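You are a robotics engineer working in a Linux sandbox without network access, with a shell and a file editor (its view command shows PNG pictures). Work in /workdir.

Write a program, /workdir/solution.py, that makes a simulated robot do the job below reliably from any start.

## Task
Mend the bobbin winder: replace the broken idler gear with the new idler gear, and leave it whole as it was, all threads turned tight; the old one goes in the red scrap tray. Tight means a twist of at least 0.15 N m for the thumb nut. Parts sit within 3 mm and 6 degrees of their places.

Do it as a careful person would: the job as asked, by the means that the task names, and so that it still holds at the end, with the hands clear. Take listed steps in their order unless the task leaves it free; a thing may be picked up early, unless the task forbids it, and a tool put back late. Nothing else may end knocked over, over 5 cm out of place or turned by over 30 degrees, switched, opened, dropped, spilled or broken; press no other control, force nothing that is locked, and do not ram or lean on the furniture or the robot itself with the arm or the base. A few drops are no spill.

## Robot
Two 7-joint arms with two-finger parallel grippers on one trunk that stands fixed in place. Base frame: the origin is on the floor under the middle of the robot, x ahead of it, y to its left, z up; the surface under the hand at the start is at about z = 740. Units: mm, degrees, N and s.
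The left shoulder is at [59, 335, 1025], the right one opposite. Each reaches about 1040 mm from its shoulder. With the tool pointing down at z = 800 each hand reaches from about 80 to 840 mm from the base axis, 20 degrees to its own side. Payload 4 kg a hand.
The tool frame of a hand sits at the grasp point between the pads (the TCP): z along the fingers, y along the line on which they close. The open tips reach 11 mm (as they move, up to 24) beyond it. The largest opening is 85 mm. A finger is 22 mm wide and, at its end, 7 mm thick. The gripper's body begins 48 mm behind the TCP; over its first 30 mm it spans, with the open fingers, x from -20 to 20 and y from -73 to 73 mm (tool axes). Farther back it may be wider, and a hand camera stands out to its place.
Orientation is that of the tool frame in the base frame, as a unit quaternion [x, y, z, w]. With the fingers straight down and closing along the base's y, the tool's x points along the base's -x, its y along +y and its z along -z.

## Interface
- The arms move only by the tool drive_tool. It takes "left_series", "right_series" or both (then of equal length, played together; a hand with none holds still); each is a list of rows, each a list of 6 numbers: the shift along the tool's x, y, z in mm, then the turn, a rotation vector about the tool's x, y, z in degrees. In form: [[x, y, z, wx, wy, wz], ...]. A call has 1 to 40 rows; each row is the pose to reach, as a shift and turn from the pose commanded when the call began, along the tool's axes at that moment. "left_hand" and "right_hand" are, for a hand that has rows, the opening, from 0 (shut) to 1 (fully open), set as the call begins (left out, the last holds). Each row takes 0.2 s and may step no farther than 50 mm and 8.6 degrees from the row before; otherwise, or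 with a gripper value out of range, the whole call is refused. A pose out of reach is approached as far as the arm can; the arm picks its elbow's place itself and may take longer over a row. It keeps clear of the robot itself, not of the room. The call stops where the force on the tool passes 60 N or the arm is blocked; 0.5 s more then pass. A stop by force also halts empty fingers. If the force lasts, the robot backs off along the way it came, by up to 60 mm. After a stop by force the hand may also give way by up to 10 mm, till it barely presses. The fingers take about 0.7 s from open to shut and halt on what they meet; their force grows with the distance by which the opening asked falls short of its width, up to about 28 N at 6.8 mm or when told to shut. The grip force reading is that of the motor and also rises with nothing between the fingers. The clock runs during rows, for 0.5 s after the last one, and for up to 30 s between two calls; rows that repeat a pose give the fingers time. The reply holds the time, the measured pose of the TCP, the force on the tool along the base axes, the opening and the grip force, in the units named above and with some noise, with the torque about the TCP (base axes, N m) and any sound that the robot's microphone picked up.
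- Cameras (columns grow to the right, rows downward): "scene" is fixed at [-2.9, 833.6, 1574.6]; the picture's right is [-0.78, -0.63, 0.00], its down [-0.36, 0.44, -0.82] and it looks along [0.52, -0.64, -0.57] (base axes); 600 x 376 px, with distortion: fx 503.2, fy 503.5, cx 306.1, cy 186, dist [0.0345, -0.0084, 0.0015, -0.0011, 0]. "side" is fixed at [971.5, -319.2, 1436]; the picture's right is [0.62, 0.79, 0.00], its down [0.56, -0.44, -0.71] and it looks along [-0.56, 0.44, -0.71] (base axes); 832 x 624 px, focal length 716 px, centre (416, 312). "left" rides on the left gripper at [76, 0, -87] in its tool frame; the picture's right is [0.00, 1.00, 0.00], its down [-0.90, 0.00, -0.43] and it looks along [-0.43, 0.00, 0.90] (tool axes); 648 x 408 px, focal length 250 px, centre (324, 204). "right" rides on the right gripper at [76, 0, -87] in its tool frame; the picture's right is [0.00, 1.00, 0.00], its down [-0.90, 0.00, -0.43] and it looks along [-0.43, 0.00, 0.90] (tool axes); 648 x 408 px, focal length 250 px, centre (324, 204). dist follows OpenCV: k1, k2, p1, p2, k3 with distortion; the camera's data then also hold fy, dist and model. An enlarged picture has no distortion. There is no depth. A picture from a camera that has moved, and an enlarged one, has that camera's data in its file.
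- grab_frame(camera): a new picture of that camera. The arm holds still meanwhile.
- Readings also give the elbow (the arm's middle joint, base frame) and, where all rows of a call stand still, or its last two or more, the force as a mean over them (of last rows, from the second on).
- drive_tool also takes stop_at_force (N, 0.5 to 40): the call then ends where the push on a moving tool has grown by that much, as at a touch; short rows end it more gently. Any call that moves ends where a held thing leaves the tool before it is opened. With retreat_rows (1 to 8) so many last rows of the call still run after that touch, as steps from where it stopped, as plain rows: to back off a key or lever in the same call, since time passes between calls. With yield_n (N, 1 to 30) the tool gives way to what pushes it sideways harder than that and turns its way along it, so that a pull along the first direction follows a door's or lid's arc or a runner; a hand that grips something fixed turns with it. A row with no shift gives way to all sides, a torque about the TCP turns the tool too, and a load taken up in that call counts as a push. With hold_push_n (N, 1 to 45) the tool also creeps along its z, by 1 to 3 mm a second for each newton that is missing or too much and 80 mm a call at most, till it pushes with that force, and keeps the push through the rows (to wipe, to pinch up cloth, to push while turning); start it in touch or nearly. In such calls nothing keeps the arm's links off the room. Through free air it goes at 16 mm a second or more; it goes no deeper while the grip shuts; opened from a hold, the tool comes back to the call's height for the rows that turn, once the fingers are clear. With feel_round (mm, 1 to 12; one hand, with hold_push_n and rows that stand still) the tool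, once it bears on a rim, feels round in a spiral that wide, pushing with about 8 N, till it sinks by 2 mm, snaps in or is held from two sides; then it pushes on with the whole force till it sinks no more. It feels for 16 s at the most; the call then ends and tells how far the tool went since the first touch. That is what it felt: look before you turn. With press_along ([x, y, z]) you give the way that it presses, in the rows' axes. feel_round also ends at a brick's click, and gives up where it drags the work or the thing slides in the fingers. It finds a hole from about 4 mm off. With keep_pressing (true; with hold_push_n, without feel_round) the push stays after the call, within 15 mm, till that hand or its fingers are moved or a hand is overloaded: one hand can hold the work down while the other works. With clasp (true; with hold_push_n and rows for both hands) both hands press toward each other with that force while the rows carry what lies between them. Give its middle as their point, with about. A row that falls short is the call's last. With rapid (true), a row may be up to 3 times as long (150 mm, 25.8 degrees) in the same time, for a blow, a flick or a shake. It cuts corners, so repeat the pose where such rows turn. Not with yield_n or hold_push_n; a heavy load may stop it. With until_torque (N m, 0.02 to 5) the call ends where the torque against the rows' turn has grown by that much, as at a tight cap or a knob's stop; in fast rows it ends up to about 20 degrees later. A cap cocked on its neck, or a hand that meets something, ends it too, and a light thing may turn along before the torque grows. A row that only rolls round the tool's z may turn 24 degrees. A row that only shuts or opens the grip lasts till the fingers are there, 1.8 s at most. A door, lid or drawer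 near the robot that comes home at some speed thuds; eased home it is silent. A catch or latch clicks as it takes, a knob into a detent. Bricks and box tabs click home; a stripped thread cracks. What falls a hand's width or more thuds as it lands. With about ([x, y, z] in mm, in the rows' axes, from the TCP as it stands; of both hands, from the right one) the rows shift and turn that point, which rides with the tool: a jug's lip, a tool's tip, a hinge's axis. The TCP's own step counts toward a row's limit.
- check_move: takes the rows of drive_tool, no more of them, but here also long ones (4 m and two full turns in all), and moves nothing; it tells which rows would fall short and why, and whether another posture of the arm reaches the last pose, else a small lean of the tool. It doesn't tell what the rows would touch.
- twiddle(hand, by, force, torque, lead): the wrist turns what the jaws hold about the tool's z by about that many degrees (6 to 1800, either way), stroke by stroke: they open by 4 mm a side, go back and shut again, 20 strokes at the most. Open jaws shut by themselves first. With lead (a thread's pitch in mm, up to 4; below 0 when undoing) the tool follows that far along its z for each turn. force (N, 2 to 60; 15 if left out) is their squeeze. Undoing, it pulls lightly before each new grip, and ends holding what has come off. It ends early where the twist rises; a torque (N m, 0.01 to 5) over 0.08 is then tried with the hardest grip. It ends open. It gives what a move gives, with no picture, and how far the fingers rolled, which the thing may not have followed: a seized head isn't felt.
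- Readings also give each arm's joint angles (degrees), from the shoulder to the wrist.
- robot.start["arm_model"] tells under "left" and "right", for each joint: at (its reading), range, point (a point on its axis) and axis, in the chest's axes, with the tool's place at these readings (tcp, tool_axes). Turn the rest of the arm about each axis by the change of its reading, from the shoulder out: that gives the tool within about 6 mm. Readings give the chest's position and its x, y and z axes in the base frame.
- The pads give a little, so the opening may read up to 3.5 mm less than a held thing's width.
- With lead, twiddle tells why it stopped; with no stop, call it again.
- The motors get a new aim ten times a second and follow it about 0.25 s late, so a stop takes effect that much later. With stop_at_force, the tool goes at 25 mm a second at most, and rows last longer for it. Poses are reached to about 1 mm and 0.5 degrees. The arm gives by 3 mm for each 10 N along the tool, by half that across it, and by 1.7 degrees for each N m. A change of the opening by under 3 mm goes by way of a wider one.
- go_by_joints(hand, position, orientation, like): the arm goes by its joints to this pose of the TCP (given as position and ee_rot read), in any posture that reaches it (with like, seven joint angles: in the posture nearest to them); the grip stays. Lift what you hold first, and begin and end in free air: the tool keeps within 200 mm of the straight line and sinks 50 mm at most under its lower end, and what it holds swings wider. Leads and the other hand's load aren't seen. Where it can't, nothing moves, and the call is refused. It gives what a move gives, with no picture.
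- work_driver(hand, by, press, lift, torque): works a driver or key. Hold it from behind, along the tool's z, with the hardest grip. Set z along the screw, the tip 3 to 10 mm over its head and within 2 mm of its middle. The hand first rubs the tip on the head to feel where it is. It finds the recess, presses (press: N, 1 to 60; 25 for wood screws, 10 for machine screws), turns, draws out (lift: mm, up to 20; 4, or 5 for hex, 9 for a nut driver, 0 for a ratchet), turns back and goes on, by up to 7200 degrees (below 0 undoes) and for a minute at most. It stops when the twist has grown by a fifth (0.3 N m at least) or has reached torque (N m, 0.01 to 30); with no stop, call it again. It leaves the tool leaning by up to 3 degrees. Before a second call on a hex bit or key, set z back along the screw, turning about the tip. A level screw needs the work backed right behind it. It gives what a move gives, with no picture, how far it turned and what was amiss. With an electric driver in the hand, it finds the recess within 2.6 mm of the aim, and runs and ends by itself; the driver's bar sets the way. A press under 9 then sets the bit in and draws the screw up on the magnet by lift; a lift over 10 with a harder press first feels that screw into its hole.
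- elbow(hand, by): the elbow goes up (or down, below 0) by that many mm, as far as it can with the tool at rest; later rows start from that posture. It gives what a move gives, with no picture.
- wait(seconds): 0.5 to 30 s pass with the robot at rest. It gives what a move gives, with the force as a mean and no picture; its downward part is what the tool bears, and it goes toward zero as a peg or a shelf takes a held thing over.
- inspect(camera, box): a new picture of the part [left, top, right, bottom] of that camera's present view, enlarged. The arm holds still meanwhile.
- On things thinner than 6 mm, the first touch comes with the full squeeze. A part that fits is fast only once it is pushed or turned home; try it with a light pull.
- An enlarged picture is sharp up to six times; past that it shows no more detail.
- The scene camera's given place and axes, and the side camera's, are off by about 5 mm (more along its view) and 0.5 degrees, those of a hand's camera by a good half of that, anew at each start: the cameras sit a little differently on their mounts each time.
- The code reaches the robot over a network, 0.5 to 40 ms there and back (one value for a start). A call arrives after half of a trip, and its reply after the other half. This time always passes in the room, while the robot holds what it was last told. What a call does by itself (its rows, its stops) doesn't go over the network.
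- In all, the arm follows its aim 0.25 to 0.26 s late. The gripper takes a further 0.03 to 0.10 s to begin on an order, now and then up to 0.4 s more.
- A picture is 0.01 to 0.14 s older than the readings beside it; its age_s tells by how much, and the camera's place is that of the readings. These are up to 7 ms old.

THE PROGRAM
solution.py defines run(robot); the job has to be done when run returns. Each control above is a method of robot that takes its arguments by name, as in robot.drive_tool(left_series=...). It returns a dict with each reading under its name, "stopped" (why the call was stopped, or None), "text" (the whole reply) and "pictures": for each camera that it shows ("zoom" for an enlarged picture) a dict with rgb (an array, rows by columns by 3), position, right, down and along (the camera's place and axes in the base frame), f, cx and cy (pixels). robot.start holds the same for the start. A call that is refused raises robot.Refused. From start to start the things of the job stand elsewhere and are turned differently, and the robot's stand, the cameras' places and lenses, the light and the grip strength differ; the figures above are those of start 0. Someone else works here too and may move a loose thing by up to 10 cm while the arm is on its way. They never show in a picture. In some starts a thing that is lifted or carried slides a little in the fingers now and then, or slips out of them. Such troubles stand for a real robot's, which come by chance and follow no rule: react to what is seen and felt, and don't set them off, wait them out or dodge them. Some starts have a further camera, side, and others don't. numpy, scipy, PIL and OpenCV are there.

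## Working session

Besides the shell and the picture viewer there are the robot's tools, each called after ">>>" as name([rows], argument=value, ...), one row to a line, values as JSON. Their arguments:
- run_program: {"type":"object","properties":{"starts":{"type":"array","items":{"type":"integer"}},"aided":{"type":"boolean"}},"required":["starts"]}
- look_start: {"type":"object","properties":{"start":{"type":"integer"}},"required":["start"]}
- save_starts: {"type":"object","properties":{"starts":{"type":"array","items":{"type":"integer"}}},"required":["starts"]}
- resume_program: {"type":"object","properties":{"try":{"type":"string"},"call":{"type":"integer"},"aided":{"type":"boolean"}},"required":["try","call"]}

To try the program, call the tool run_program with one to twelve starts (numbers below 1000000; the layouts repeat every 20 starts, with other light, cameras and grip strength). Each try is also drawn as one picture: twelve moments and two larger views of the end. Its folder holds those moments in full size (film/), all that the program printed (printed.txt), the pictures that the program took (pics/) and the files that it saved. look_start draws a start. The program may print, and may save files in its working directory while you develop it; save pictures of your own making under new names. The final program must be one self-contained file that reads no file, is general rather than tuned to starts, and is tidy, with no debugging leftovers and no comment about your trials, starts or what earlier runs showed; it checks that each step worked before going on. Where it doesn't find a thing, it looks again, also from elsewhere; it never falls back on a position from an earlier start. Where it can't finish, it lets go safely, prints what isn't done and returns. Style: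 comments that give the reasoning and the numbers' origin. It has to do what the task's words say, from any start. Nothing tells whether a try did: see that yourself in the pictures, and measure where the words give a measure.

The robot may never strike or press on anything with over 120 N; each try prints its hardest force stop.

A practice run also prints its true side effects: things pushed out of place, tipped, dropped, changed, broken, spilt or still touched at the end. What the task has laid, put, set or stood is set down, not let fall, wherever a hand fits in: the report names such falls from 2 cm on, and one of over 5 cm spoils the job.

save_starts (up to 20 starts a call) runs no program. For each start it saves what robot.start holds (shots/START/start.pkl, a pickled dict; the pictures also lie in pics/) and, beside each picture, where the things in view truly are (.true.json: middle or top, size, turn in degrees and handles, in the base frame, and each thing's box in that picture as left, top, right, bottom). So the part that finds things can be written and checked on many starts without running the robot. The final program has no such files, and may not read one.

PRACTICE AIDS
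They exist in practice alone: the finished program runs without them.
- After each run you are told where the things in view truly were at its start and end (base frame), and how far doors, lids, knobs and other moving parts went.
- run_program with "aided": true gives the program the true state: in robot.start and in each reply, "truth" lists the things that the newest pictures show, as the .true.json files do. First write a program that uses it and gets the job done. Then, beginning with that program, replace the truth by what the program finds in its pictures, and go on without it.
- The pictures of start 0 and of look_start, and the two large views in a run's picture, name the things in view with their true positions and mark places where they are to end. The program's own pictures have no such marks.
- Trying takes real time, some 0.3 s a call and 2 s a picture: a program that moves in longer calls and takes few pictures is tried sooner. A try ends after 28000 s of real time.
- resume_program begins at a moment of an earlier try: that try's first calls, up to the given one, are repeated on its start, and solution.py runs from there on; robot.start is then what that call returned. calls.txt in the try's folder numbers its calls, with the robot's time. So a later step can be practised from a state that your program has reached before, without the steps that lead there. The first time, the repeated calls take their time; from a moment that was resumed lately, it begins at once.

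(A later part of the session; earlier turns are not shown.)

```bash
cd /workdir && cat src/c_arm.py src/d_bench.py
```

```text
# ---------------------------------------------------------------- moving

FULL_OPENING = 85.


class Arm:
    """One arm. Rows count from the pose last commanded, so that is kept track of as the aim."""

    def __init__(self, robot, side):
        self.robot, self.side, self.reply = robot, side, robot.start
        joint = np.array(robot.start['arm_model'][side]['point'][1])
        self.shoulder = np.array(robot.start['chest position']) + joint @ np.array(robot.start['chest axes'])
        self.offset = np.zeros(3)
        self.aim = self.pose

    def read(self, name):
        return np.array(self.reply[f'{self.side}_{name}'], float)

    @property
    def opening(self):
        return float(np.clip(self.read('opening'), 0, FULL_OPENING))

    @property
    def pose(self):
        pose = shift(*self.read('position') + self.offset)
        pose[:3, :3] = Rotation.from_quat(self.read('ee_rot')).as_matrix()
        return pose

    def believe(self, pose):
        """Tie the readings to the tool's place in the newest picture; they differ by some 0.3 mm."""
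        change = (pose - self.pose)[:3, 3]
        self.offset, self.aim = self.offset + change, shift(*change) @ self.aim

    def trust(self, share):
        """Move the aim by a share toward the measured pose, so that a lasting error is made up for."""
        self.aim = self.aim @ as_pose(share * as_row(inv(self.aim) @ self.pose))

    def easy_yaw(self, place):
        """The yaw at which the last joint is in the middle of its range, elbow up."""
        x, y = (place - self.shoulder)[:2]
        return 172 + 1.15 * math.degrees(math.atan2(y, x))

    def yaw(self, pose):
        """A pose's yaw, counted so that turning to it never crosses the last joint's stop."""
        easy = self.easy_yaw(pose[:3, 3])
        return easy + wrap(heading(pose) - easy)

    def reaches(self, pose):
        """The wrist lies 310 behind the TCP; the arm's links of 421 and 314 span 243 to 735."""
        stretch = norm(apply(pose, (0, 0, -310)) - self.shoulder)
        return 290 < stretch < 708 and abs(self.yaw(pose) - self.easy_yaw(pose[:3, 3])) < 155

    def between(self, start, end, step, swing):
        """Poses from start (left out) to end, at most step mm and swing degrees apart."""
        yaw = self.yaw(end) - self.yaw(start)
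        rest = as_row(inv(start) @ turn(z=-yaw) @ end)[3:]
        count = math.ceil(max(apart(start, end) / step, (abs(yaw) + norm(rest)) / swing, 1))
        return [moved_to(turn(z=yaw * t) @ start @ turn(*rest * t), start[:3, 3] * (1 - t) + end[:3, 3] * t)
                for t in np.arange(1, count + 1) / count]

    def drive(self, rows, opening=None, **options):
        """One call of drive_tool; returns why it stopped, or None."""
        rows = np.asarray(rows, float)
        options[f'{self.side}_series'] = rows.tolist()
        if opening is not None:
            options[f'{self.side}_hand'] = opening / FULL_OPENING
        self.reply = self.robot.drive_tool(**options)
        self.aim = self.aim @ as_pose(rows[-1])
        DEV.err(self)  #DEV
        # A stop or a push leaves the commanded pose where the tool got to.
        reset = self.reply['stopped'] or 'hold_push_n' in options or apart(self.aim, self.pose) > 8
        self.trust(1 if reset else .25)
        return self.reply['stopped']

    def follow(self, poses, step=40., swing=8., pause=0, **options):
        """Go through the poses, after that many still rows; returns why it stopped, or None."""
        way = [self.aim] * pause
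        for start, end in zip([self.aim, *poses], poses):
            way += self.between(start, end, step, swing)
        for first in range(0, len(way), 40):
            back = inv(self.aim)
            stopped = self.drive([as_row(back @ pose) for pose in way[first:first + 40]], **options)
            if stopped:
                return stopped
        return None

    def rise(self, height, **options):
        """Go straight up, or down if below 0; returns why it stopped, or None."""
        return self.follow([shift(z=height) @ self.aim], **options)

    def settle(self, goal):
        """Nudge the tool onto a pose. The joints move in steps, which leave it about 1 mm off."""
        for _ in range(3):
            if norm(as_row(inv(self.pose) @ goal)[:2]) < .55:
                break
            self.trust(.5)
            self.follow([goal])
        DEV.note('   settled', _, as_row(inv(self.pose) @ goal))  #DEV

    def set_fingers(self, opening):
        self.drive([np.zeros(6)] * 2, opening)

    def unwind(self, goal, joints):
        """Go to a pose high in free air in a known posture, whatever posture the arm is in."""
        try:
            self.reply = self.robot.go_by_joints(
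                hand=self.side, position=goal[:3, 3].tolist(), like=list(joints),
                orientation=Rotation.from_matrix(goal[:3, :3]).as_quat().tolist())
            self.aim = self.pose
        except self.robot.Refused:
            DEV.note('go_by_joints refused')  #DEV
            self.follow([moved_to(self.aim, goal[:3, 3])])
        DEV.note('unwound', self.side, self.read('position'), self.read('joint angles'))  #DEV


# ---------------------------------------------------------------- the things on the table

# The table seen from above, in cells of 2 mm.
CELL, CORNER = 2., np.array([0., -600.])
CELLS = (grid(np.arange(550), np.arange(750)) * CELL + CORNER).reshape(550, 750, 2)


def cells_of(points):
    return np.clip(np.round((points[..., :2] - CORNER) / CELL), 0, np.array(CELLS.shape[:2]) - 1).astype(np.int32)


def rested(pose, shape, height):
    """The pose, moved up or down till the shape's lowest point is at that height."""
    return shift(z=height - apply(pose, shape.points)[:, 2].min()) @ pose


class Thing:
    """Something to keep track of. Its pose is kept relative to what carries it.

    area: mm2 of its colour seen from above; period: the turn after which it looks the same;
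    sure: the share of its outline that has to be found; rest: how it lies on a flat surface.
    """

    def __init__(self, name, shape, colour, area, period, sure, rest=np.eye(4)):
        self.name, self.shape, self.colour, self.area = name, shape, colour, area
        self.period, self.sure, self.rest = period, sure, rest
        self.carrier = self.local = None

    @property
    def pose(self):
        """Where it is, or None if that isn't known yet."""
        if self.carrier is None:
            return self.local
        return None if self.carrier.pose is None else self.carrier.pose @ self.local

    def twists(self, pose):
        """A pose, then the same turned by up to 6.4 degrees: half the pitch of a gear's teeth."""
        return [moved_to(turn(z=angle) @ pose, pose[:3, 3])
                for angle in (0, 3.2, -3.2, 6.4, -6.4) if abs(angle) < self.period / 2]

    def put(self, pose, carrier=None):
        self.carrier = carrier
        self.local = pose if carrier is None else inv(carrier.pose) @ pose


class Part(Thing):
    """A part of the winder.

    seat: its place on the bed; pin: the top of what it slides onto; width: where it is gripped;
    tips: the height over its underside to which the fingers reach down; yaw: the tool's on the bed.
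    """

    def __init__(self, *thing, seat, pin, width, tips, yaw, **more):
        super().__init__(*thing, **more)
        self.seat, self.pin, self.width, self.tips, self.yaw = seat, pin, width, tips, yaw
        self.round = self.period < 180

    @property
    def open(self):
        """The opening that leaves 4.5 mm on each side."""
        return self.width + 9


class Bench:
    """What is where, and how to find it in a picture."""

    def __init__(self, arm, camera):
        self.arm, self.camera = arm, camera
        # The rough height that the task gives, till it is felt.
        self.table = 740.
        self.leaflet = np.zeros(CELLS.shape[:2], np.float32)
        self.bed = Thing('winder', BED, 'teal', 12000, 180, .5)
        self.tray = Thing('red tray', TRAY, 'red', 9800, 180, .5)
        self.dish = Thing('blue dish', TRAY, 'blue', 9800, 180, .5)
        # The crank's hub is gripped with the knob away from the camera. Laid down, it tips
        # onto the end of its arm. The others are gripped across the row of gears.
        self.crank = Part('crank', CRANK, 'pale', 600, 360, .45, rest=turn(x=31.7),
                          seat=shift(DRIVE, 0, 56), pin=65, width=22, tips=5, yaw=270)
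        self.plate = Part('bridge plate', PLATE, 'pale', 4400, 360, .5,
                          seat=shift(-1, 0, 46), pin=72, width=26, tips=-8, yaw=180)
        self.nuts = [Part('thumb nut', NUT, 'dark', 550, 3, .5,
                          seat=shift(x, 0, 54), pin=66, width=23, tips=1.5, yaw=270) for x in STUDS]
        self.old, self.new = (Part(name, GEAR, colour, 1400, TOOTH, sure,
                                   seat=shift(PIN, 0, 22), pin=39.5, width=22, tips=11, yaw=180)
                              for name, colour, sure in (('broken gear', 'orange', .35), ('new gear', 'pale', .45)))
        self.things = [self.bed, self.tray, self.dish, self.crank, self.plate, *self.nuts, self.old, self.new]
        for part in (self.crank, self.plate, *self.nuts, self.old):
            part.carrier, part.local = self.bed, part.seat

    def known(self, *but):
        return [thing for thing in self.things if thing not in but and thing.pose is not None]

    def laden(self, thing):
        """A thing's shape with the parts that it carries, which hide some of its outline."""
        riders = [Solid(apply(part.local, solid.points)) for part in self.things if part.carrier is thing
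                  for solid in part.shape.solids]
        return Shape(thing.shape.solids + riders, thing.shape.rims) if riders else thing.shape

    def others(self, thing):
        return [(other.shape, other.pose) for other in self.known(thing) if other.carrier is not thing]

    def heights(self, margin, *but):
        """How high things stand in each cell or within the margin of it; held things left out."""
        bodies = [apply(thing.pose, solid.points) for thing in self.known(*but) if thing.carrier is not self.arm
                  for solid in thing.shape.solids]
        top = np.zeros_like(self.leaflet)
        for body in sorted(bodies, key=lambda points: points[:, 2].max()):
            cv2.fillConvexPoly(top, cv2.convexHull(cells_of(body)[:, ::-1].copy()), body[:, 2].max() - self.table)
        kernel = np.ones((2 * round(margin / CELL) + 1,) * 2, np.uint8)
        return cv2.dilate(np.maximum(top, self.leaflet), kernel) + self.table

    def from_above(self, view, mask, height):
        """A mask of a picture, laid out in cells as if all it shows were at that height."""
        pixels, _ = view.project(np.dstack([CELLS, np.full(CELLS.shape[:2], self.table + height)]))
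        return view.sample(mask.astype(np.float32), np.clip(pixels, -9, 9999)) > .5

    def unexplained(self, view, colour, thing=None):
        """The pixels of a colour, but for those of the hand and of other known parts."""
        mask = view.colour(colour).astype(np.uint8)
        bodies = [(view.tool, solid) for solid in view.hand.solids]
        for other in self.known(thing):
            if other.carrier is thing is not None:
                continue
            # A part may lie on the bed's slab or in a tray, so these stay open to view.
            bodies += [(other.pose, solid) for solid in other.shape.solids[not isinstance(other, Part):]]
        for pose, solid in bodies:
            pixels = np.clip(view.project(apply(pose, solid.points))[0], -9999, 9999)
            hull = cv2.convexHull(pixels.round().astype(np.int32))
            cv2.fillConvexPoly(mask, hull, 0)
            cv2.polylines(mask, [hull], True, 0, 5)
        return mask

    def map_leaflet(self, view):
        """Note the room taken by the leaflet: a big white sheet that leans back at 57 degrees."""
        sheet = self.from_above(view, self.unexplained(view, 'pale'), 0)
        # It stands at the back; white things behind the camera are walls.
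        sheet[CELLS[..., 0] < view.pose[0, 3] + 100] = False
        self.leaflet[:] = 0
        _, labels, stats, _ = cv2.connectedComponentsWithStats(sheet.astype(np.uint8))
        for label in np.flatnonzero(stats[1:, cv2.CC_STAT_AREA] * CELL ** 2 > 12000) + 1:
            foot = np.where(labels == label, CELLS[..., 0], 1e4).min(0)
            # The fingers hide its corners, so it is taken as 50 mm wider on each side.
            foot = minimum_filter1d(foot, round(100 / CELL))
            self.leaflet = np.maximum(self.leaflet, np.clip((CELLS[..., 0] - foot) * 1.55, 0, 270), dtype=np.float32)

    def blobs(self, thing, view):
        """Where there are patches of a thing's colour and about its size, the likeliest first."""
        patch = self.from_above(view, self.unexplained(view, thing.colour, thing), 12) & (self.leaflet < 30)
        # The plate cuts the bed's colour in two, so patches near each other are joined.
        reach = np.ones((2 * round(thing.shape.radius / 8 / CELL) + 1,) * 2, np.uint8)
        count, labels = cv2.connectedComponents(cv2.dilate(patch.astype(np.uint8), reach))
        share = np.bincount(labels[patch], minlength=count) * CELL ** 2 / thing.area
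        likely = sorted(np.flatnonzero((share > .2) & (share < 3)), key=lambda label: abs(math.log(share[label])))
        return [CELLS[patch & (labels == label)].mean(0) for label in likely[:4]]

    def support(self, place, thing):
        """What a thing would lie on at a place (None for the table), and at what height."""
        for other, half, height in ((self.bed, (95, 48), BED_TOP), (self.tray, (50, 40), TRAY_FLOOR),
                                    (self.dish, (50, 40), TRAY_FLOOR)):
            if other in self.known(thing) and (abs(apply(inv(other.pose), (*place, 0))[:2]) < half).all():
                return other, self.table + height
        return None, self.table

    def look_at(self, shape, pose, slack):
        """An enlarged picture of a shape and that many mm round it."""
        points = apply(pose, shape.points)
        return self.camera.look((points[::3, None] + grid((-slack, slack), (-slack, slack), (0,))).reshape(-1, 3))

    def spot(self, thing, view):
        """Look closer at each patch of a thing's colour till its outline fits. True if it does."""
        gap = np.clip(thing.shape.radius / 30, .6, 2.5)
        shifts = grid(span(12.5 * gap, gap), span(12.5 * gap, gap), (0,))
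        for place in self.blobs(thing, view):
            carrier, height = self.support(place, thing)
            centred = thing.rest @ shift(*-thing.shape.middle)
            guesses = [rested(shift(*place) @ turn(z=yaw) @ centred, thing.shape, height)
                       for yaw in np.arange(0, thing.period, 3.3)]
            size = thing.shape.radius + 12.5 * gap
            close = self.camera.look(grid((-size, size), (-size, size), (0,)) + (*place, height + 10))
            pose, share = locate(close, self.laden(thing), guesses, shifts, FAR_OFF, self.others(thing))
            if share > thing.sure:
                pose = rested(pose, thing.shape, height)
                if thing is self.bed:
                    pose = self.right_way_round(close, pose)
                thing.put(pose, carrier)
                return True
        return False

    def right_way_round(self, view, pose):
        """The bed's outline fits both ways; the big drive gear covers the teal at one end only."""
        teal = view.colour('teal').astype(np.float32)
        face = np.vstack([ring(radius, 32, DRIVE) for radius in (20, 24)])
        face = face[face[:, 0] < DRIVE - 5]

        def bare(way):
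            return view.sample(teal, view.project(apply(way, face))[0][None]).mean()
        DEV.note('   brass', bare(pose), bare(pose @ turn(z=180)))  #DEV
        return min((pose, pose @ turn(z=180)), key=bare)

    def check(self, thing, slack=6.):
        """Measure a thing anew if it is within slack mm of where it was. True if it is."""
        view = self.look_at(thing.shape, thing.pose, slack + 3)
        shifts = grid(span(slack, slack / 11), span(slack, slack / 11), (0,))
        pose, share = locate(view, self.laden(thing), thing.twists(thing.pose), shifts, RESTING, self.others(thing))
        if share > thing.sure:
            thing.put(pose, thing.carrier)
        return share > thing.sure

    def height_on_pin(self, part):
        """How far over its seat a part stands on its pin, as seen; None if it isn't there."""
        seat = self.bed.pose @ part.seat
        view = self.look_at(part.shape, seat, 8)
        # The holes leave a part some 0.4 mm of play on its pin.
        pose, share = locate(view, part.shape, part.twists(seat), grid((0,), (0,), np.arange(-1, 14, .7)),
                             (.3, .3, 5, 0, 0, 5), self.others(part))
        if share < part.sure:
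            return None
        part.put(pose, self.bed)
        return pose[2, 3] - seat[2, 3]

    def sight_in_hand(self, part, fresh):
        """Measure how a part sits in the fingers. True if it is seen there.

        One picture hardly tells a shift along the line of sight. Just after the grip the part's
        height is known, so the picture gives its place across; later it can only have slid down.
        """
        view = self.look_at(part.shape, part.pose, 6)
        pose, axes = part.pose, self.arm.pose[:3, :3]
        if fresh:
            guesses = part.twists(pose)
            shifts, freedom = grid(span(3, .5), span(1, .5), (0,)) @ axes.T, (2, 1, .1, .1, .2, 5)
        else:
            pads = self.arm.pose @ shift(z=18)
            guesses = [pads @ turn(y=angle) @ inv(pads) @ pose for angle in (0, -4, 4, -8, 8, -12, 12)]
            shifts, freedom = grid((0,), (0,), -np.arange(-1, 16, .5)), (.15, .15, 3, .2, 3, 1)
        pose, share = locate(view, part.shape, guesses, shifts, freedom, [], axes)
        DEV.note('   in hand', part.name, 'change', as_row(inv(self.arm.pose) @ pose @ inv(part.local)), 'local', DEV.pose(inv(self.arm.pose) @ pose))  #DEV
        DEV.truth(part.name.split()[-1])  #DEV
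        # A change too small to tell from a fit's own scatter is left out.
        change = as_row(inv(part.pose) @ pose)
        if share > part.sure and (fresh or norm(change[:3]) > 1.8 or norm(change[3:]) > 2.5):
            part.put(pose, self.arm)
        return share > part.sure
```

```bash
cd /workdir && cat src/e_job.py src/z_dev.py
```

```text
# ---------------------------------------------------------------- the job

# From 370 mm over the table the camera sees all that the arm can reach. The joint angles are
# the elbow-up posture there, and the right arm waits beside its shoulder, out of the way.
OVERVIEW, OVERVIEW_JOINTS = downward((400, 130, 1110), 0), (3, 14, -37, 82, 9, 87, 140)
RIGHT_REST, RIGHT_JOINTS = downward((330, -420, 1130), -90), (-17, 10, 0, 92, 0, 80, 100)
LOOKOUTS = [OVERVIEW, downward((400, 130, 1110), 180), downward((400, 380, 1080), 90), downward((440, -60, 1050), 90)]
# From this far back a part lies in the middle of the picture, clear of the fingers.
BACK = 45.
# A nut rides on its thread's start 6 mm over its seat: six turns of 1 mm pitch, or 12 strokes.
THREAD, STROKE, STROKES = 6., 180., 12
# Well over the 0.15 N m that the task asks for, and under what makes the pads slip on a nut.
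TIGHT = .27
# A touch. The loose winder starts to slide at 5 N, so guarded moves stop short of that.
TOUCH = 3.


class Job:
    def __init__(self, robot):
        self.arm, self.right = Arm(robot, 'left'), Arm(robot, 'right')
        self.camera = Camera(robot, self.arm)
        self.bench = Bench(self.arm, self.camera)
        self.front = None

    def steps(self):
        bench = self.bench
        first, second = bench.nuts
        return [('find the things', self.survey),
                ('take off the crank', lambda: self.transfer(bench.crank, self.park)),
                ('take off the first nut', lambda: self.transfer(first, self.park)),
                ('take off the second nut', lambda: self.transfer(second, self.park)),
                ('take off the bridge plate', lambda: self.transfer(bench.plate, self.lay_on_dish)),
                ('put the broken gear in the tray', lambda: self.transfer(bench.old, self.scrap)),
                ('fit the new gear', lambda: self.transfer(bench.new, self.mount)),
                ('put the bridge plate back', lambda: self.transfer(bench.plate, self.mount)),
                ('put the first nut back', lambda: self.transfer(first, self.mount)),
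                ('turn the first nut tight', lambda: self.tighten(first)),
                ('put the second nut back', lambda: self.transfer(second, self.mount)),
                ('turn the second nut tight', lambda: self.tighten(second)),
                ('put the crank back', lambda: self.transfer(bench.crank, self.mount))]

    # ---- getting about

    @property
    def held(self):
        return next((thing for thing in self.bench.things if thing.carrier is self.arm), None)

    def load(self, opening):
        """Points on the hand and on what it holds, in tool axes."""
        points = [hand_shape(round(opening)).skin, HOUSING.skin]
        if self.held:
            points.append(apply(self.held.local, self.held.shape.skin))
        return np.vstack(points)

    @staticmethod
    def clearance(pose, points, heights):
        points = apply(pose, points)
        return (points[:, 2] - heights[tuple(cells_of(points).T)]).min()

    def travel(self, goal, opening=None):
        """Go to a pose over all that is in the way; a part is carried low and gently."""
        arm, start = self.arm, self.arm.aim
        margin, pace = (12, dict(step=25, swing=8)) if self.held else (20, dict(step=45, swing=20, rapid=True))
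        way = [start, *arm.between(start, goal, pace['step'], pace['swing'])]
        heights, points = self.bench.heights(margin), self.load(max(arm.opening, opening or 0))
        least = np.array([pose[2, 3] + margin - self.clearance(pose, points, heights) for pose in way])
        # The arm lags and cuts corners, so it rises a row early and sinks a row late.
        least = maximum_filter1d(least, 3)
        way = [shift(z=max(0, z - pose[2, 3])) @ pose for pose, z in zip(way, least)] + [goal]
        way = [pose for last, pose in zip([start, *way], way) if not np.allclose(last, pose, atol=1e-3)]
        DEV.note('  travel', DEV.pose(goal), len(way), 'top', max(p[2, 3] for p in way + [goal]))  #DEV
        # Two still rows let the arm come to rest.
        stopped = arm.follow([*way, goal, goal], opening=opening, **pace)
        self.check_grip()
        if stopped or apart(arm.pose, goal) > 8:
            raise Trouble(f'the hand fell short of its goal ({stopped})')

    def check_grip(self):
        part = self.held
        # The pads give, so the opening may read 3.5 mm less than the part's width.
        if part and self.arm.opening < part.width - 5:
            part.put(part.pose)
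            raise Trouble(f'the {part.name} has left the fingers')

    def choose(self, options, opening, margins, *but):
        """The cheapest of some (cost, tool pose) that is in reach and has room round it."""
        options = [pose for _, pose in sorted(options, key=lambda option: option[0])
                   if self.arm.reaches(pose) and self.arm.reaches(pose @ shift(z=-BACK))]
        points = self.load(opening)
        for margin in margins:
            heights = self.bench.heights(margin, *but)
            for pose in options:
                if self.clearance(pose, points, heights) > -.5:
                    DEV.note('   chose', DEV.pose(pose), 'margin', margin)  #DEV
                    return pose
        return None

    def swing(self, pose):
        """A small cost for turning the hand to a pose and for nearing the last joint's stop."""
        yaw = self.arm.yaw(pose)
        return .05 * abs(yaw - self.arm.yaw(self.arm.pose)) + .03 * abs(yaw - self.arm.easy_yaw(pose[:3, 3]))

    # ---- finding things

    def survey(self):
        """Find the things, measure the table's height and the camera's mount, and find them better."""
        self.right.unwind(RIGHT_REST, RIGHT_JOINTS)
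        self.arm.unwind(OVERVIEW, OVERVIEW_JOINTS)
        self.camera.balance()
        loose = self.bench.tray, self.bench.dish, self.bench.new
        self.scan(self.bench.bed, *loose)
        self.touch_table()
        self.calibrate()
        self.travel(OVERVIEW)
        self.scan(*loose)

    def scan(self, *things):
        bench = self.bench
        view = self.camera.look()
        bench.map_leaflet(view)
        missing = [thing for thing in things if not bench.spot(thing, view)]
        for thing in missing:
            self.find(thing)
        # The floor has the table's colour, so nothing is laid nearer than something already stands.
        self.front = min(apply(thing.pose, thing.shape.points)[:, 0].min() for thing in bench.known())
        DEV.note('survey', [(t.name, DEV.pose(t.pose)) for t in (bench.bed, bench.tray, bench.dish, bench.new)], 'front', self.front); DEV.truth('bed', 'tray', 'dish', 'idler')  #DEV

    def places_near(self, here):
        """Places on the table round a point, with a cost that grows with the distance."""
        return [(.2 * norm(place - here), place) for place in grid(span(240, 20), span(240, 20)) + here
                if place[0] > self.front + 25]

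    def touch_table(self):
        """Feel the table's height with the shut fingertips, on a bare spot near the winder."""
        arm, bench = self.arm, self.bench
        spots = [(cost, (*place, bench.table + fingertips(0))) for cost, place in self.places_near(bench.bed.pose[:2, 3])]
        pose = self.choose([(cost, downward(spot, arm.easy_yaw(spot) - 100)) for cost, spot in spots], 0, (30, 20))
        if pose is None:
            return
        self.travel(shift(z=20) @ pose, 0)
        if not arm.rise(-40, step=2, stop_at_force=TOUCH):
            raise Stuck("the table isn't felt at its height")
        bench.table = arm.pose[2, 3] - fingertips(0)
        DEV.note('table', bench.table)  #DEV
        for thing in (bench.bed, bench.tray, bench.dish, bench.new):
            thing.put(rested(thing.pose, thing.shape, bench.table))

    def find(self, thing):
        """Search for a thing, first from where the hand is and then from elsewhere."""
        for lookout in (None, *LOOKOUTS):
            if lookout is not None:
                if apart(lookout, self.arm.pose) < 10 and abs(wrap(heading(lookout) - heading(self.arm.pose))) < 10:
                    continue
                self.travel(lookout)
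            if self.bench.spot(thing, self.camera.look()):
                return
        raise Stuck(f'the {thing.name} is nowhere to be seen')

    def calibrate(self):
        """Measure how the camera sits on the hand, from views of the bed with the hand turned three ways."""
        bench, bed = self.bench, self.bench.bed
        # The plate's top edge lies 32 mm over the bed's, which tells the camera's tilt from its shift.
        shape = Shape(bench.laden(bed).solids, [(apply(bench.plate.seat, PLATE.rims[0][0]), 1)])
        for _ in range(3):
            middle, views = apply(bed.pose, (0, 0, BED_TOP)), []
            for side in (-110, 0, 110):
                yaw = self.arm.easy_yaw(middle) + side
                pose = self.choose([(height, downward(middle, yaw + more) @ shift(-10, 0, -height))
                                    for height in (150, 120, 180) for more in (0, -20, 20)], FULL_OPENING, (20,))
                if pose is not None:
                    self.travel(pose, FULL_OPENING)
                    views.append(bench.look_at(BED, bed.pose, 12))
            if len(views) > 1:
                # The mount is off by some 3 mm and 0.3 degrees, says the robot's description.
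                pose, share = refine(views, shape, bed.pose, RESTING, bench.others(bed),
                                     mount=(3, 3, 4, .3, .3, .3), reaches=(7, 6, 4, 3, 2, 1, .6, .4))
                DEV.note('calibrated', len(views), DEV.pose(pose), 'share', share, 'mount', as_row(self.camera.error))  #DEV
                if share > bed.sure:
                    bed.put(pose)
                    return
            self.camera.error = np.eye(4)
            self.travel(OVERVIEW)
            self.find(bed)
        raise Stuck("the camera's mount can't be measured")

    def sight(self, thing, **options):
        """Make sure where a thing is. False if it had to be searched for."""
        if self.bench.check(thing, **options):
            return True
        self.find(thing)
        return False

    # ---- taking parts

    def transfer(self, part, deliver):
        """Bring a part to its place, beginning again from wherever it is if that goes wrong."""
        for _ in range(6):
            try:
                if self.held is not part:
                    self.take(part)
                deliver(part)
                return
            except Trouble as trouble:
                print(f'{trouble}; trying again')
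                DEV.note('TROUBLE', trouble); DEV.truth(part.name.split()[-1])  #DEV
                if not self.held:
                    self.arm.rise(60, opening=part.open, pause=2)
        raise Stuck(f"the {part.name} can't be brought to its place")

    def on_pin(self, part):
        return part.carrier is self.bench.bed and norm(part.local[:2, 3] - part.seat[:2, 3]) < 2.5

    def grip_on_bed(self, part):
        """The tool's pose for a part on its pin. A nut is met where it will be once it is free."""
        bench = self.bench
        seat = bench.bed.pose @ part.seat @ shift(z=THREAD if part in bench.nuts else 0)
        place = apply(seat, (0, 0, part.tips + fingertips(part.width)))
        return downward(place, heading(bench.bed.pose if part.round else seat) + part.yaw)

    def grip_on_table(self, part):
        """The tool's pose for a loose part: as deep a grip as there is room for, upright if in reach."""
        options = []
        for yaw in range(0, 360, 10) if part.round else (part.yaw, part.yaw + 180):
            for lean in (0, 8, -8, 16, -16, 24, -24):
                # A lean dips one corner of the 22 mm wide fingertips.
                tips = part.tips + 11 * abs(math.sin(math.radians(lean)))
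                pose = part.pose @ downward((0, 0, tips), yaw, lean) @ shift(z=-fingertips(part.width))
                lowest = apply(pose, hand_shape(part.width).points)[:, 2].min()
                pose = shift(z=max(0, self.bench.support(pose[:2, 3], part)[1] + 1 - lowest)) @ pose
                backwards = not part.round and yaw != part.yaw
                options.append((2 * abs(lean) + 100 * backwards + self.swing(pose), pose))
        pose = self.choose(options, part.open, (10, 4, 2), part, part.carrier)
        if pose is None:
            raise Stuck(f'the {part.name} lies where the fingers have no room')
        return pose

    def approach(self, part):
        """Bring the open hand over a part and measure where it is; returns the pose to grip it in."""
        bench = self.bench
        for _ in range(5):
            if self.on_pin(part):
                aim = self.grip_on_bed(part)
                self.travel(aim @ shift(z=-BACK), part.open)
                if not self.sight(bench.bed):
                    continue
                if bench.height_on_pin(part) is None:
                    self.find(part)
                    continue
                if part in (bench.crank, bench.old):
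                    # The crank goes back turned as it was, and the new gear's teeth where the old were.
                    part.seat = moved_to(part.local, part.seat[:3, 3])
                    bench.new.seat = bench.old.seat
                return self.grip_on_bed(part)
            aim, believed = self.grip_on_table(part), part.pose
            self.travel(aim @ shift(z=-BACK), part.open)
            if self.sight(part):
                return shift(*(part.pose - believed)[:3, 3]) @ aim if part.round else part.pose @ inv(believed) @ aim
        raise Trouble(f"the {part.name} doesn't stay where it is seen")

    def reach_for(self, grip):
        """Put the open fingers round a part, stopping if they meet anything."""
        if self.arm.follow([grip @ shift(z=-30), grip], step=5, stop_at_force=2 * TOUCH):
            raise Trouble('the fingers met something on their way down')
        self.arm.settle(grip)

    def take(self, part):
        bench, arm = self.bench, self.arm
        grip, mounted = self.approach(part), self.on_pin(part)
        DEV.note('  take', part.name, DEV.pose(part.pose)); DEV.truth(part.name.split()[-1], 'bed')  #DEV
        self.reach_for(grip)
        if mounted and part in bench.nuts:
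            self.undo(part)
        arm.set_fingers(0)
        DEV.note('  gripped', arm.opening, arm.read('grasp_force'), arm.read('contact_force'))  #DEV
        if abs(arm.opening - part.width) > 4:
            raise Trouble(f'the fingers missed the {part.name}')
        # The pads push the part to the middle between them.
        part.put(part.pose, arm)
        part.local[1, 3] = 0
        bench.sight_in_hand(part, fresh=True)
        if mounted:
            self.draw_off(part)

    def draw_off(self, part):
        """Lift a part off its pin. The crank is snapped on: pulled slowly, it leaves the winder standing."""
        arm = self.arm
        clear = shift(z=self.bench.table + part.pin + 3 - part.pose[2, 3]) @ arm.aim
        if part is self.bench.crank:
            arm.rise(8, step=1)
        for _ in range(3):
            stopped = arm.follow([clear], step=3, stop_at_force=2 * TOUCH)
            self.check_grip()
            if not stopped:
                return
        raise Stuck(f"the {part.name} doesn't come off")

    # ---- the nuts' threads

    def roll(self, angle, opening, press=0., rate=23., **options):
        """Shut or open the fingers, then roll about the tool's axis; above 0 is clockwise from above."""
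        count = math.ceil(abs(angle) / rate)
        return self.arm.drive([[0, 0, press, 0, 0, angle * k / count] for k in range(count + 1)], opening, **options)

    def stroke_start(self, nut, way):
        """Roll the open hand to where a stroke uses the middle of the last joint's range."""
        arm = self.arm
        place = self.grip_on_bed(nut)[:3, 3]
        start = downward(place, arm.easy_yaw(place) + way * STROKE / 2)
        arm.follow([start, start], swing=20, pause=2, opening=nut.open - 1, rapid=True)
        arm.settle(start)

    def undo(self, nut):
        """Unscrew a nut till a light pull lifts it. The hand keeps its height while the nut rises."""
        arm, strokes = self.arm, STROKES + 1
        for _ in range(4):
            self.stroke_start(nut, -1)
            for stroke in range(strokes):
                if stroke:
                    self.roll(STROKE, nut.open - 1)
                self.roll(-STROKE, 0)
                DEV.note('   undo', stroke, arm.read('position'), arm.read('contact_force'), arm.opening)  #DEV
                if arm.opening < nut.width - 5:
                    raise Trouble('the fingers missed the nut')
            nut.put(self.bench.bed.pose @ nut.seat @ shift(z=THREAD), self.bench.bed)
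            level = arm.pose
            if not arm.rise(4, step=1, stop_at_force=TOUCH + 1):
                nut.put(shift(z=arm.pose[2, 3] - level[2, 3]) @ nut.pose, self.bench.bed)
                return
            strokes = 3
        raise Stuck("a thumb nut doesn't come off its stud")

    def tighten(self, nut):
        """Screw a nut down till the wrist feels it tight twice running and it is seen on the plate."""
        arm, bench = self.arm, self.bench
        for _ in range(4):
            grip = self.approach(nut)
            if not self.on_pin(nut):
                self.transfer(nut, self.mount)
                continue
            # All but the last turn or so go fast; a fast stroke would stop too late.
            fast = round((nut.local[2, 3] - nut.seat[2, 3]) * 360 / STROKE)
            fast = STROKES - 1 if fast >= STROKES - 3 else fast - 3
            self.reach_for(grip)
            self.stroke_start(nut, 1)
            for stroke in range(max(fast, 0) + 8):
                # The nut sinks by 0.5 mm a stroke; a little more keeps it on its thread.
                stopped = self.roll(STROKE, 0, .8, 23 if stroke < fast else 7, until_torque=TIGHT)
                DEV.note('   screw', stroke, arm.read('position'), arm.read('contact_force'), arm.read('wrist_torque'), arm.opening); DEV.truth('nut')  #DEV
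                if stopped:
                    break
                self.roll(-STROKE, nut.open - 1, -.8)
            self.stroke_start(nut, 1)
            arm.set_fingers(0)
            tight = self.roll(60, 0, 0, 3, until_torque=.75 * TIGHT)
            DEV.note('   confirm', tight, arm.yaw(arm.pose) - arm.easy_yaw(grip[:3, 3]) - 90, arm.read('wrist_torque')); DEV.truth('nut', 'bed')  #DEV
            arm.rise(BACK, pause=3, opening=nut.open)
            height = self.sight(bench.bed) and bench.height_on_pin(nut)
            DEV.note('   nut height', height)  #DEV
            if tight and isinstance(height, float) and height < 1.5:
                return
        raise Stuck("a thumb nut doesn't come tight")

    # ---- putting parts down

    def lower(self, goal):
        """Go straight down till the part touches; returns how far over the goal that was."""
        self.arm.follow([shift(z=-4) @ goal], step=2, stop_at_force=TOUCH)
        self.check_grip()
        DEV.note('   lowered', (self.arm.pose - goal)[:3, 3])  #DEV
        return self.arm.pose[2, 3] - goal[2, 3]

    def let_go(self, part, pose, carrier):
        self.arm.follow([self.arm.aim @ shift(z=-BACK)] * 2, step=15, pause=3, opening=part.open)
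        part.put(pose, carrier)

    def set_down(self, part, goal, carrier=None):
        """Set a part down with the tool at the goal, and see where it has come to lie."""
        self.travel(shift(z=14) @ goal)
        self.bench.sight_in_hand(part, fresh=False)  #DEV
        self.lower(goal)
        pose = goal @ part.local
        lowest = apply(pose, part.shape.points)[:, 2].min()
        self.let_go(part, rested(moved_to(turn(z=heading(pose)) @ part.rest, pose[:3, 3]), part.shape, lowest), carrier)
        self.sight(part)
        DEV.note('  set down', part.name, DEV.pose(part.pose)); DEV.truth(part.name.split()[-1])  #DEV

    def park(self, part):
        """Lay a part on the nearest bit of table with room to spare."""
        options = []
        for angle in range(0, 360, 45):
            lying = rested(turn(z=heading(part.pose) + angle) @ part.rest, part.shape, self.bench.table)
            for cost, place in self.places_near(part.pose[:2, 3]):
                pose = shift(*place) @ lying @ inv(part.local)
                options.append((cost + self.swing(pose), pose))
        pose = self.choose(options, part.open, (24, 12))
        if pose is None:
            raise Stuck(f'there is no room to lay the {part.name} down')
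        self.set_down(part, pose)

    def over(self, holder, part, plan):
        """Carry a part over a tray and make sure that is still there; returns the pose planned."""
        for _ in range(3):
            pose = plan()
            if pose is None:
                return None
            self.travel(shift(z=25) @ pose)
            believed = holder.pose
            if self.sight(holder, slack=10):
                return shift(*(holder.pose - believed)[:3, 3]) @ pose
        raise Trouble(f"the {holder.name} doesn't stay where it is seen")

    def lay_on_dish(self, plate):
        """Lay the plate across the dish's rim, where the fingers can get a deep grip on it again."""
        dish = self.bench.dish

        def plan():
            poses = [dish.pose @ shift(z=TRAY_RIM) @ turn(z=yaw) @ inv(plate.local) for yaw in range(0, 360, 15)]
            return self.choose([(self.swing(pose), pose) for pose in poses], plate.open, (24, 14, 8), dish)
        pose = self.over(dish, plate, plan)
        if pose is None:
            self.park(plate)
        else:
            self.set_down(plate, pose, dish)

    def scrap(self, gear):
        """Set the broken gear down in the tray, leaning the hand outward if that is far off."""
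        tray = self.bench.tray

        def plan():
            outward = tray.pose[:3, 3] - self.arm.shoulder
            axis = np.cross(outward, (0, 0, 1)) / norm(outward[:2])
            options = []
            # The tray's floor is 100 by 80 and the gear 45 across.
            for x, y, yaw, lean in grid((-18, 0, 18), (-9, 0, 9), range(0, 360, 30), range(0, 31, 6)):
                lying = moved_to(turn(*axis * lean) @ turn(z=yaw), apply(tray.pose, (x, y, 0)))
                pose = rested(lying, GEAR, self.bench.table + TRAY_FLOOR) @ inv(gear.local)
                options.append((3 * lean + .5 * math.hypot(x, y) + self.swing(pose), pose))
            return self.choose(options, gear.open, (10, 4), tray)
        pose = self.over(tray, gear, plan)
        if pose is None:
            raise Stuck('the red tray is out of reach')
        self.set_down(gear, pose, tray)
        if gear.carrier is not tray:
            raise Trouble('the broken gear lies beside the tray')

    def seated(self, part):
        """The tool's pose that brings the held part to its seat, or a nut to its thread's start."""
        bench = self.bench
        seat = bench.bed.pose @ part.seat @ shift(z=THREAD if part in bench.nuts else 0)
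        if part.round:
            spare = wrap(heading(bench.bed.pose) + part.yaw - heading(seat @ inv(part.local)))
            seat = seat @ turn(z=part.period * round(spare / part.period))
        return seat @ inv(part.local)

    def mount(self, part):
        """Slide a part onto its pin, and see that it has gone all the way down."""
        arm, bench = self.arm, self.bench
        rest = part.seat[2, 3] + (THREAD if part in bench.nuts else 0)
        for attempt in range(5):
            # The spindle, the highest pin, ends at 72.
            self.travel(shift(z=80 - rest) @ self.seated(part))
            if not self.sight(bench.bed):
                continue
            bench.sight_in_hand(part, fresh=False)
            goal = self.seated(part)
            above = shift(z=part.pin + 2.5 - rest) @ goal
            arm.follow([above], step=5, stop_at_force=TOUCH)
            arm.settle(above)
            DEV.truth(part.name.split()[-1], 'bed')  #DEV
            short = self.lower(goal)
            if short > 2:
                arm.drive([np.zeros(6)] * 2, hold_push_n=8, feel_round=4)
                DEV.note('   felt', (arm.pose - goal)[:3, 3], arm.reply['text'][-200:].split('\n')[-1])  #DEV
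                self.check_grip()
                short = arm.pose[2, 3] - goal[2, 3]
            if short < 2:
                break
        else:
            raise Trouble(f"the {part.name} doesn't go onto its pin")
        if part is bench.crank:
            arm.rise(-5, step=1, stop_at_force=8)
        self.let_go(part, goal @ part.local, bench.bed)
        height = self.sight(bench.bed) and bench.height_on_pin(part)
        DEV.note('  mounted', part.name, height, DEV.pose(part.local)); DEV.truth(part.name.split()[-1], 'bed')  #DEV
        if not isinstance(height, float) or height + part.seat[2, 3] - rest > 2:
            raise Trouble(f"the {part.name} isn't seen on its seat")

    def withdraw(self):
        """Set down what the hand still holds, and leave the hand clear of everything."""
        try:
            if self.held:
                self.park(self.held)
        except (Trouble, Stuck):
            self.arm.rise(-150, step=3, stop_at_force=TOUCH)
        arm = self.arm
        arm.rise(max(0, self.bench.table + 220 - arm.pose[2, 3]), pause=3, opening=min(arm.opening + 10, FULL_OPENING))


def run(robot):
    robot = DEV.wrap(robot)  #DEV
    job = Job(robot)
    steps = job.steps()
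    try:
        while steps:
            DEV.note('STEP', steps[0][0])  #DEV
            steps[0][1]()
            steps.pop(0)
        print('The bobbin winder is mended.')
    except (Trouble, Stuck, robot.Refused) as why:
        print(f'Stopped: {why}. Not done: ' + ', '.join(name for name, _ in steps) + '.')
        DEV.note('STOPPED', why)  #DEV
    except Exception:  #DEV
        import traceback; DEV.note('CRASH', traceback.format_exc()); print('CRASH')  #DEV
    job.withdraw()
    DEV.note('END'); DEV.close()  #DEV


import json as _json, pickle as _pickle, time as _time
class _Dev:
    def __init__(s): s.f = None; s.n = 0; s.k = 0; s.nfit = 0; s.t = 0; s.last = {}; s.fits = []
    def open(s): s.f = open('notes.txt', 'w'); s.g = open('log.txt', 'w')
    def note(s, *a):
        if s.f:
            print(s.n, s.t, *[np.round(x, 2).tolist() if isinstance(x, (np.ndarray, float, np.floating)) else x for x in a], file=s.f); s.f.flush()
    def err(s, arm):
        if not arm.reply['stopped'] and apart(arm.aim, arm.pose) > 2.8: s.note('      aim error', (arm.pose - arm.aim)[:3, 3])
    def shot(s, view): view.k = s.k
    def name(s, shape): return next((k for k, v in globals().items() if v is shape), 'BED+' if shape.solids[0] is BED.solids[0] else 'TRAY+')
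    def pose(s, T): return '(%.1f %.1f %.1f | %.1f t%.1f)' % (*T[:3, 3], heading(T), tilt(T))
    def draw(s, view, shape, pose, others):
        im = np.clip(view.image[:, :, ::-1], 0, 255).astype(np.uint8).copy()
        P, n, t = view.outline(shape, pose, others)
        if len(P):
            g = view.edges(P, n, t, .4); uv, sc = view.project(P)
            for p, ok in zip(uv, np.abs(g) < np.maximum(.35, .8 * sc)):
                cv2.circle(im, tuple(np.round(p * 16).astype(int).tolist()), 16, (0, 255, 0) if ok else (0, 0, 255), -1, cv2.LINE_AA, 4)
        return im
    def fit(s, view, shape, guesses, shifts, freedom, others, axes, best):
        s.lastfit = (view, shape, best[0], others)
        if not s.f: return
        s.nfit += 1; d = best[0][:3, 3] - guesses[0][:3, 3]
        s.note('   fit', s.nfit, s.name(shape), 'pic', view.k, s.pose(best[0]), 'score %.2f' % best[1], 'd', axes.T @ d)
        im = s.draw(view, shape, best[0], others); cv2.putText(im, '%d %s %.2f' % (s.nfit, s.name(shape), best[1]), (4, 400), 0, .6, (255, 0, 255), 2)
        cv2.imwrite('fit%03d.jpg' % s.nfit, im, [cv2.IMWRITE_JPEG_QUALITY, 80])
        s.fits.append(dict(k=view.k, opening=view.opening if hasattr(view, 'opening') else None, error=view.camera.error, gains=view.camera.gains, shape=s.name(shape), riders=[x.points for x in shape.solids if x not in BED.solids + TRAY.solids] if '+' in s.name(shape) else None, guesses=guesses, shifts=shifts.astype(np.float16), freedom=freedom, others=[(s.name(a), b) for a, b in others], axes=axes, best=best))
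    def close(s): _pickle.dump(s.fits, open('fits.pkl', 'wb'))
    def truth(s, *names):
        s.note('      truth', [(t['name'], t['centre'], t['yaw'], t['tilt'], t['foot_top_z']) for t in s.last.get('truth', []) if 'centre' in t and any(n in t['name'] for n in names)])
    def wrap(s, robot):
        s.open()
        class R:
            start = robot.start; Refused = robot.Refused
            def __getattr__(_, name):
                fn = getattr(robot, name)
                def call(**kw):
                    r = fn(**kw); s.n += 1; s.t = r.get('time', s.t); s.last = r
                    if name in ('inspect', 'grab_frame'): s.k += 1
                    d = {k: v for k, v in r.items() if k not in ('pictures', 'arm_model')}
                    s.g.write(_json.dumps({'n': s.n, 'call': name, 'kw': {k: (v if 'series' not in k else [len(v), v[-1]]) for k, v in kw.items()}, 'r': d}, default=lambda o: np.asarray(o).tolist()) + '\n'); s.g.flush()
                    if name not in ('inspect', 'grab_frame'):
                        ex = [l[:160] for l in r['text'].split('\n') if l and not l.startswith(('left_', 'right_', 'chest', 'time', 'left joints', 'right joints'))]
                        if ex: s.note('      >', name, ex, 'F', r.get('left_contact_force'), 'o', r.get('left_opening'))
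                    return r
                return call
        return R()
DEV = _Dev()
```

```bash
cd /workdir && ls dev && cat dev/build.py dev/ed.py dev/util.py dev/sm.py dev/ev.py dev/x3.py && ls; ls runs* | tail -40
```

```text
arm2.py
ba1.py
ba2.py
ba3.py
base.py
build.py
camoff.py
cmd.py
e1.py
e2.py
e3.py
e4.py
e5.py
e6.py
e7.py
e8.py
e9.py
ed.py
ev.py
geo.py
jl.py
lg.py
mont.py
ortho.py
sm.py
sol.py
t1.py
t2.py
t3.py
t4.py
t5.py
t6.py
t7.py
true_pose.npy
util.py
vis0.py
x1.py
x2.py
x3.py
import sys, glob
final = len(sys.argv) > 1 and sys.argv[1] == 'final'
src = ''.join(open(f).read() for f in sorted(glob.glob('/workdir/src/[a-e]_*.py')))
if final:
    src = ''.join(l for l in src.splitlines(True) if not l.rstrip().endswith('#DEV'))
    assert 'DEV' not in src
    open('/workdir/solution.py', 'w').write(src)
else:
    src += open('/workdir/src/z_dev.py').read()
    open('/workdir/dev/sol.py', 'w').write(src)
    if len(sys.argv) > 1 and sys.argv[1] != 'dev': src += open(sys.argv[1]).read()
    open('/workdir/solution.py', 'w').write(src)
print(len(src.splitlines()), 'lines')
def sub(path, old, new):
    path='/workdir/src/'+{'a':'a_shapes','b':'b_vision','c':'c_arm','d':'d_bench','e':'e_job','z':'z_dev'}[path]+'.py'
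    s=open(path).read(); assert s.count(old)==1, (path, old, s.count(old))
    open(path,'w').write(s.replace(old,new))
def between(path, start, end, new):
    path='/workdir/src/'+{'a':'a_shapes','b':'b_vision','c':'c_arm','d':'d_bench','e':'e_job','z':'z_dev'}[path]+'.py'
    s=open(path).read(); a=s.index(start); b=s.index(end,a) if end else len(s)
    open(path,'w').write(s[:a]+new+s[b:])
import sys, json, glob, time, pickle, os; sys.path.insert(0,'/workdir/dev')
from sol import *
def load(path):
    c=json.load(open(path+'.json')); c['rgb']=cv2.imread(path+'.png')[:,:,::-1].copy(); return c
def pics(run):
    return [f[:-5] for f in sorted(glob.glob(run+'/pics/*.json')) if not os.path.basename(f).startswith('000') and 'true' not in f]
def log(run): return [json.loads(l) for l in open(run+'/log.txt')]
def P(r):
    T=shift(*r['left_position']); T[:3,:3]=Rotation.from_quat(r['left_ee_rot']).as_matrix(); return T
def G(p):
    T=shift(*p['position']); T[:3,:3]=Rotation.from_matrix(np.array([p['right'],p['down'],p['along']]).T).as_matrix(); return T
"""summary of runs: python3 dev/sm.py 013 [pattern]"""
import sys, glob, re
pat=sys.argv[2] if len(sys.argv)>2 else r'table \d|calibrated|TROUBLE|STOPPED|CRASH|felt|END'
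for d in sorted(glob.glob(f'/workdir/runs/{sys.argv[1]}*')):
    print('==',d.split('/')[-1]); step=''
    try: L=open(d+'/notes.txt').read().splitlines()
    except OSError: continue
    for l in L:
        if 'STEP' in l: step=l.split('STEP')[1]
        if re.search(pat,l): print(re.sub(r'\s+',' ',l)[:int(sys.argv[3]) if len(sys.argv)>3 else 130], '@'+step if re.search('TROUBLE|STOPPED|felt',l) else '')
"""unexpected moves in aided runs: things that moved while not in the fingers, or moved in the fingers"""
import sys; sys.path.insert(0,'/workdir/dev')
from util import *
for run in sorted(glob.glob(f'/workdir/runs/{sys.argv[1]}*')):
    print('==',run.split('/')[-1]); last={}; M=None; grip=False
    for d in log(run):
        r=d['r']; M0,g0=M,grip
        if 'left_position' in r: M=P(r); grip=r['left_grasp_force']>10 and r['left_opening']>5
        names=[t['name'] for t in r.get('truth',[])]
        for t in r.get('truth',[]):
            if 'centre' not in t or names.count(t['name'])>1: continue
            c=np.array(t['centre'],float); loc=apply(inv(M),c) if M is not None else None
            if t['name'] in last:
                c0,loc0,n0,gg,t0=last[t['name']]
                held=gg and loc0 is not None and norm(loc0)<50
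                if held and grip and d['n']-n0<3:
                    if norm(loc-loc0)>2 and 'hold_push_n' not in d['kw']: print(' ',d['n'],r.get('time'),'IN HAND',t['name'],(loc-loc0).round(1),'tilt',t0['tilt'],t['tilt'])
                elif norm(c-c0)>4 and not (grip and norm(loc)<50) and t['name'] not in ('drive gear','spindle gear'): print(' ',n0,d['n'],r.get('time'),'DROP' if held else 'MOVED',t['name'],c0,c,'yaw',t0['yaw'],t['yaw'],'tilt',t0['tilt'],t['tilt'],'tcp',M[:3,3].round())
            last[t['name']]=(c,loc,d['n'],grip,t)


def run(robot):
    robot = DEV.wrap(robot)
    job = Job(robot); B = job.bench
    def away(part):
        here = part.pose[:2, 3]
        far = job.places_near
        job.places_near = lambda h: [(abs(norm(p - here) - 130) * .2, p) for c, p in far(h)]
        try: job.park(part)
        finally: del job.places_near
    try:
        job.survey()
        for name, part, how in (('gear', B.new, away), ('crank', B.crank, job.park), ('gear', B.new, away), ('crank', B.crank, job.mount)):
            DEV.note('STEP', name)
            job.transfer(part, how)
    except Exception:
        import traceback; DEV.note('CRASH', traceback.format_exc()[-300:]); print('CRASH')
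    job.withdraw(); DEV.note('END')
    DEV.close()
dev
pics
runs
shots
solution.py
src
start0
v
002_start0
003_start12
004_start0
005_start0
006_start0
007_start0
008_start0
009_start21
009_start30
009_start31
009_start38
010_start0
010_start22
010_start23
010_start24
010_start25
010_start26
011_start0
011_start23
011_start31
011_start35
012_start0
013_start0
013_start24
013_start31
013_start39
014_start101
014_start102
014_start105
014_start106
014_start107
014_start108
014_start109
014_start110
014_start112
014_start113
014_start114
014_start117
```

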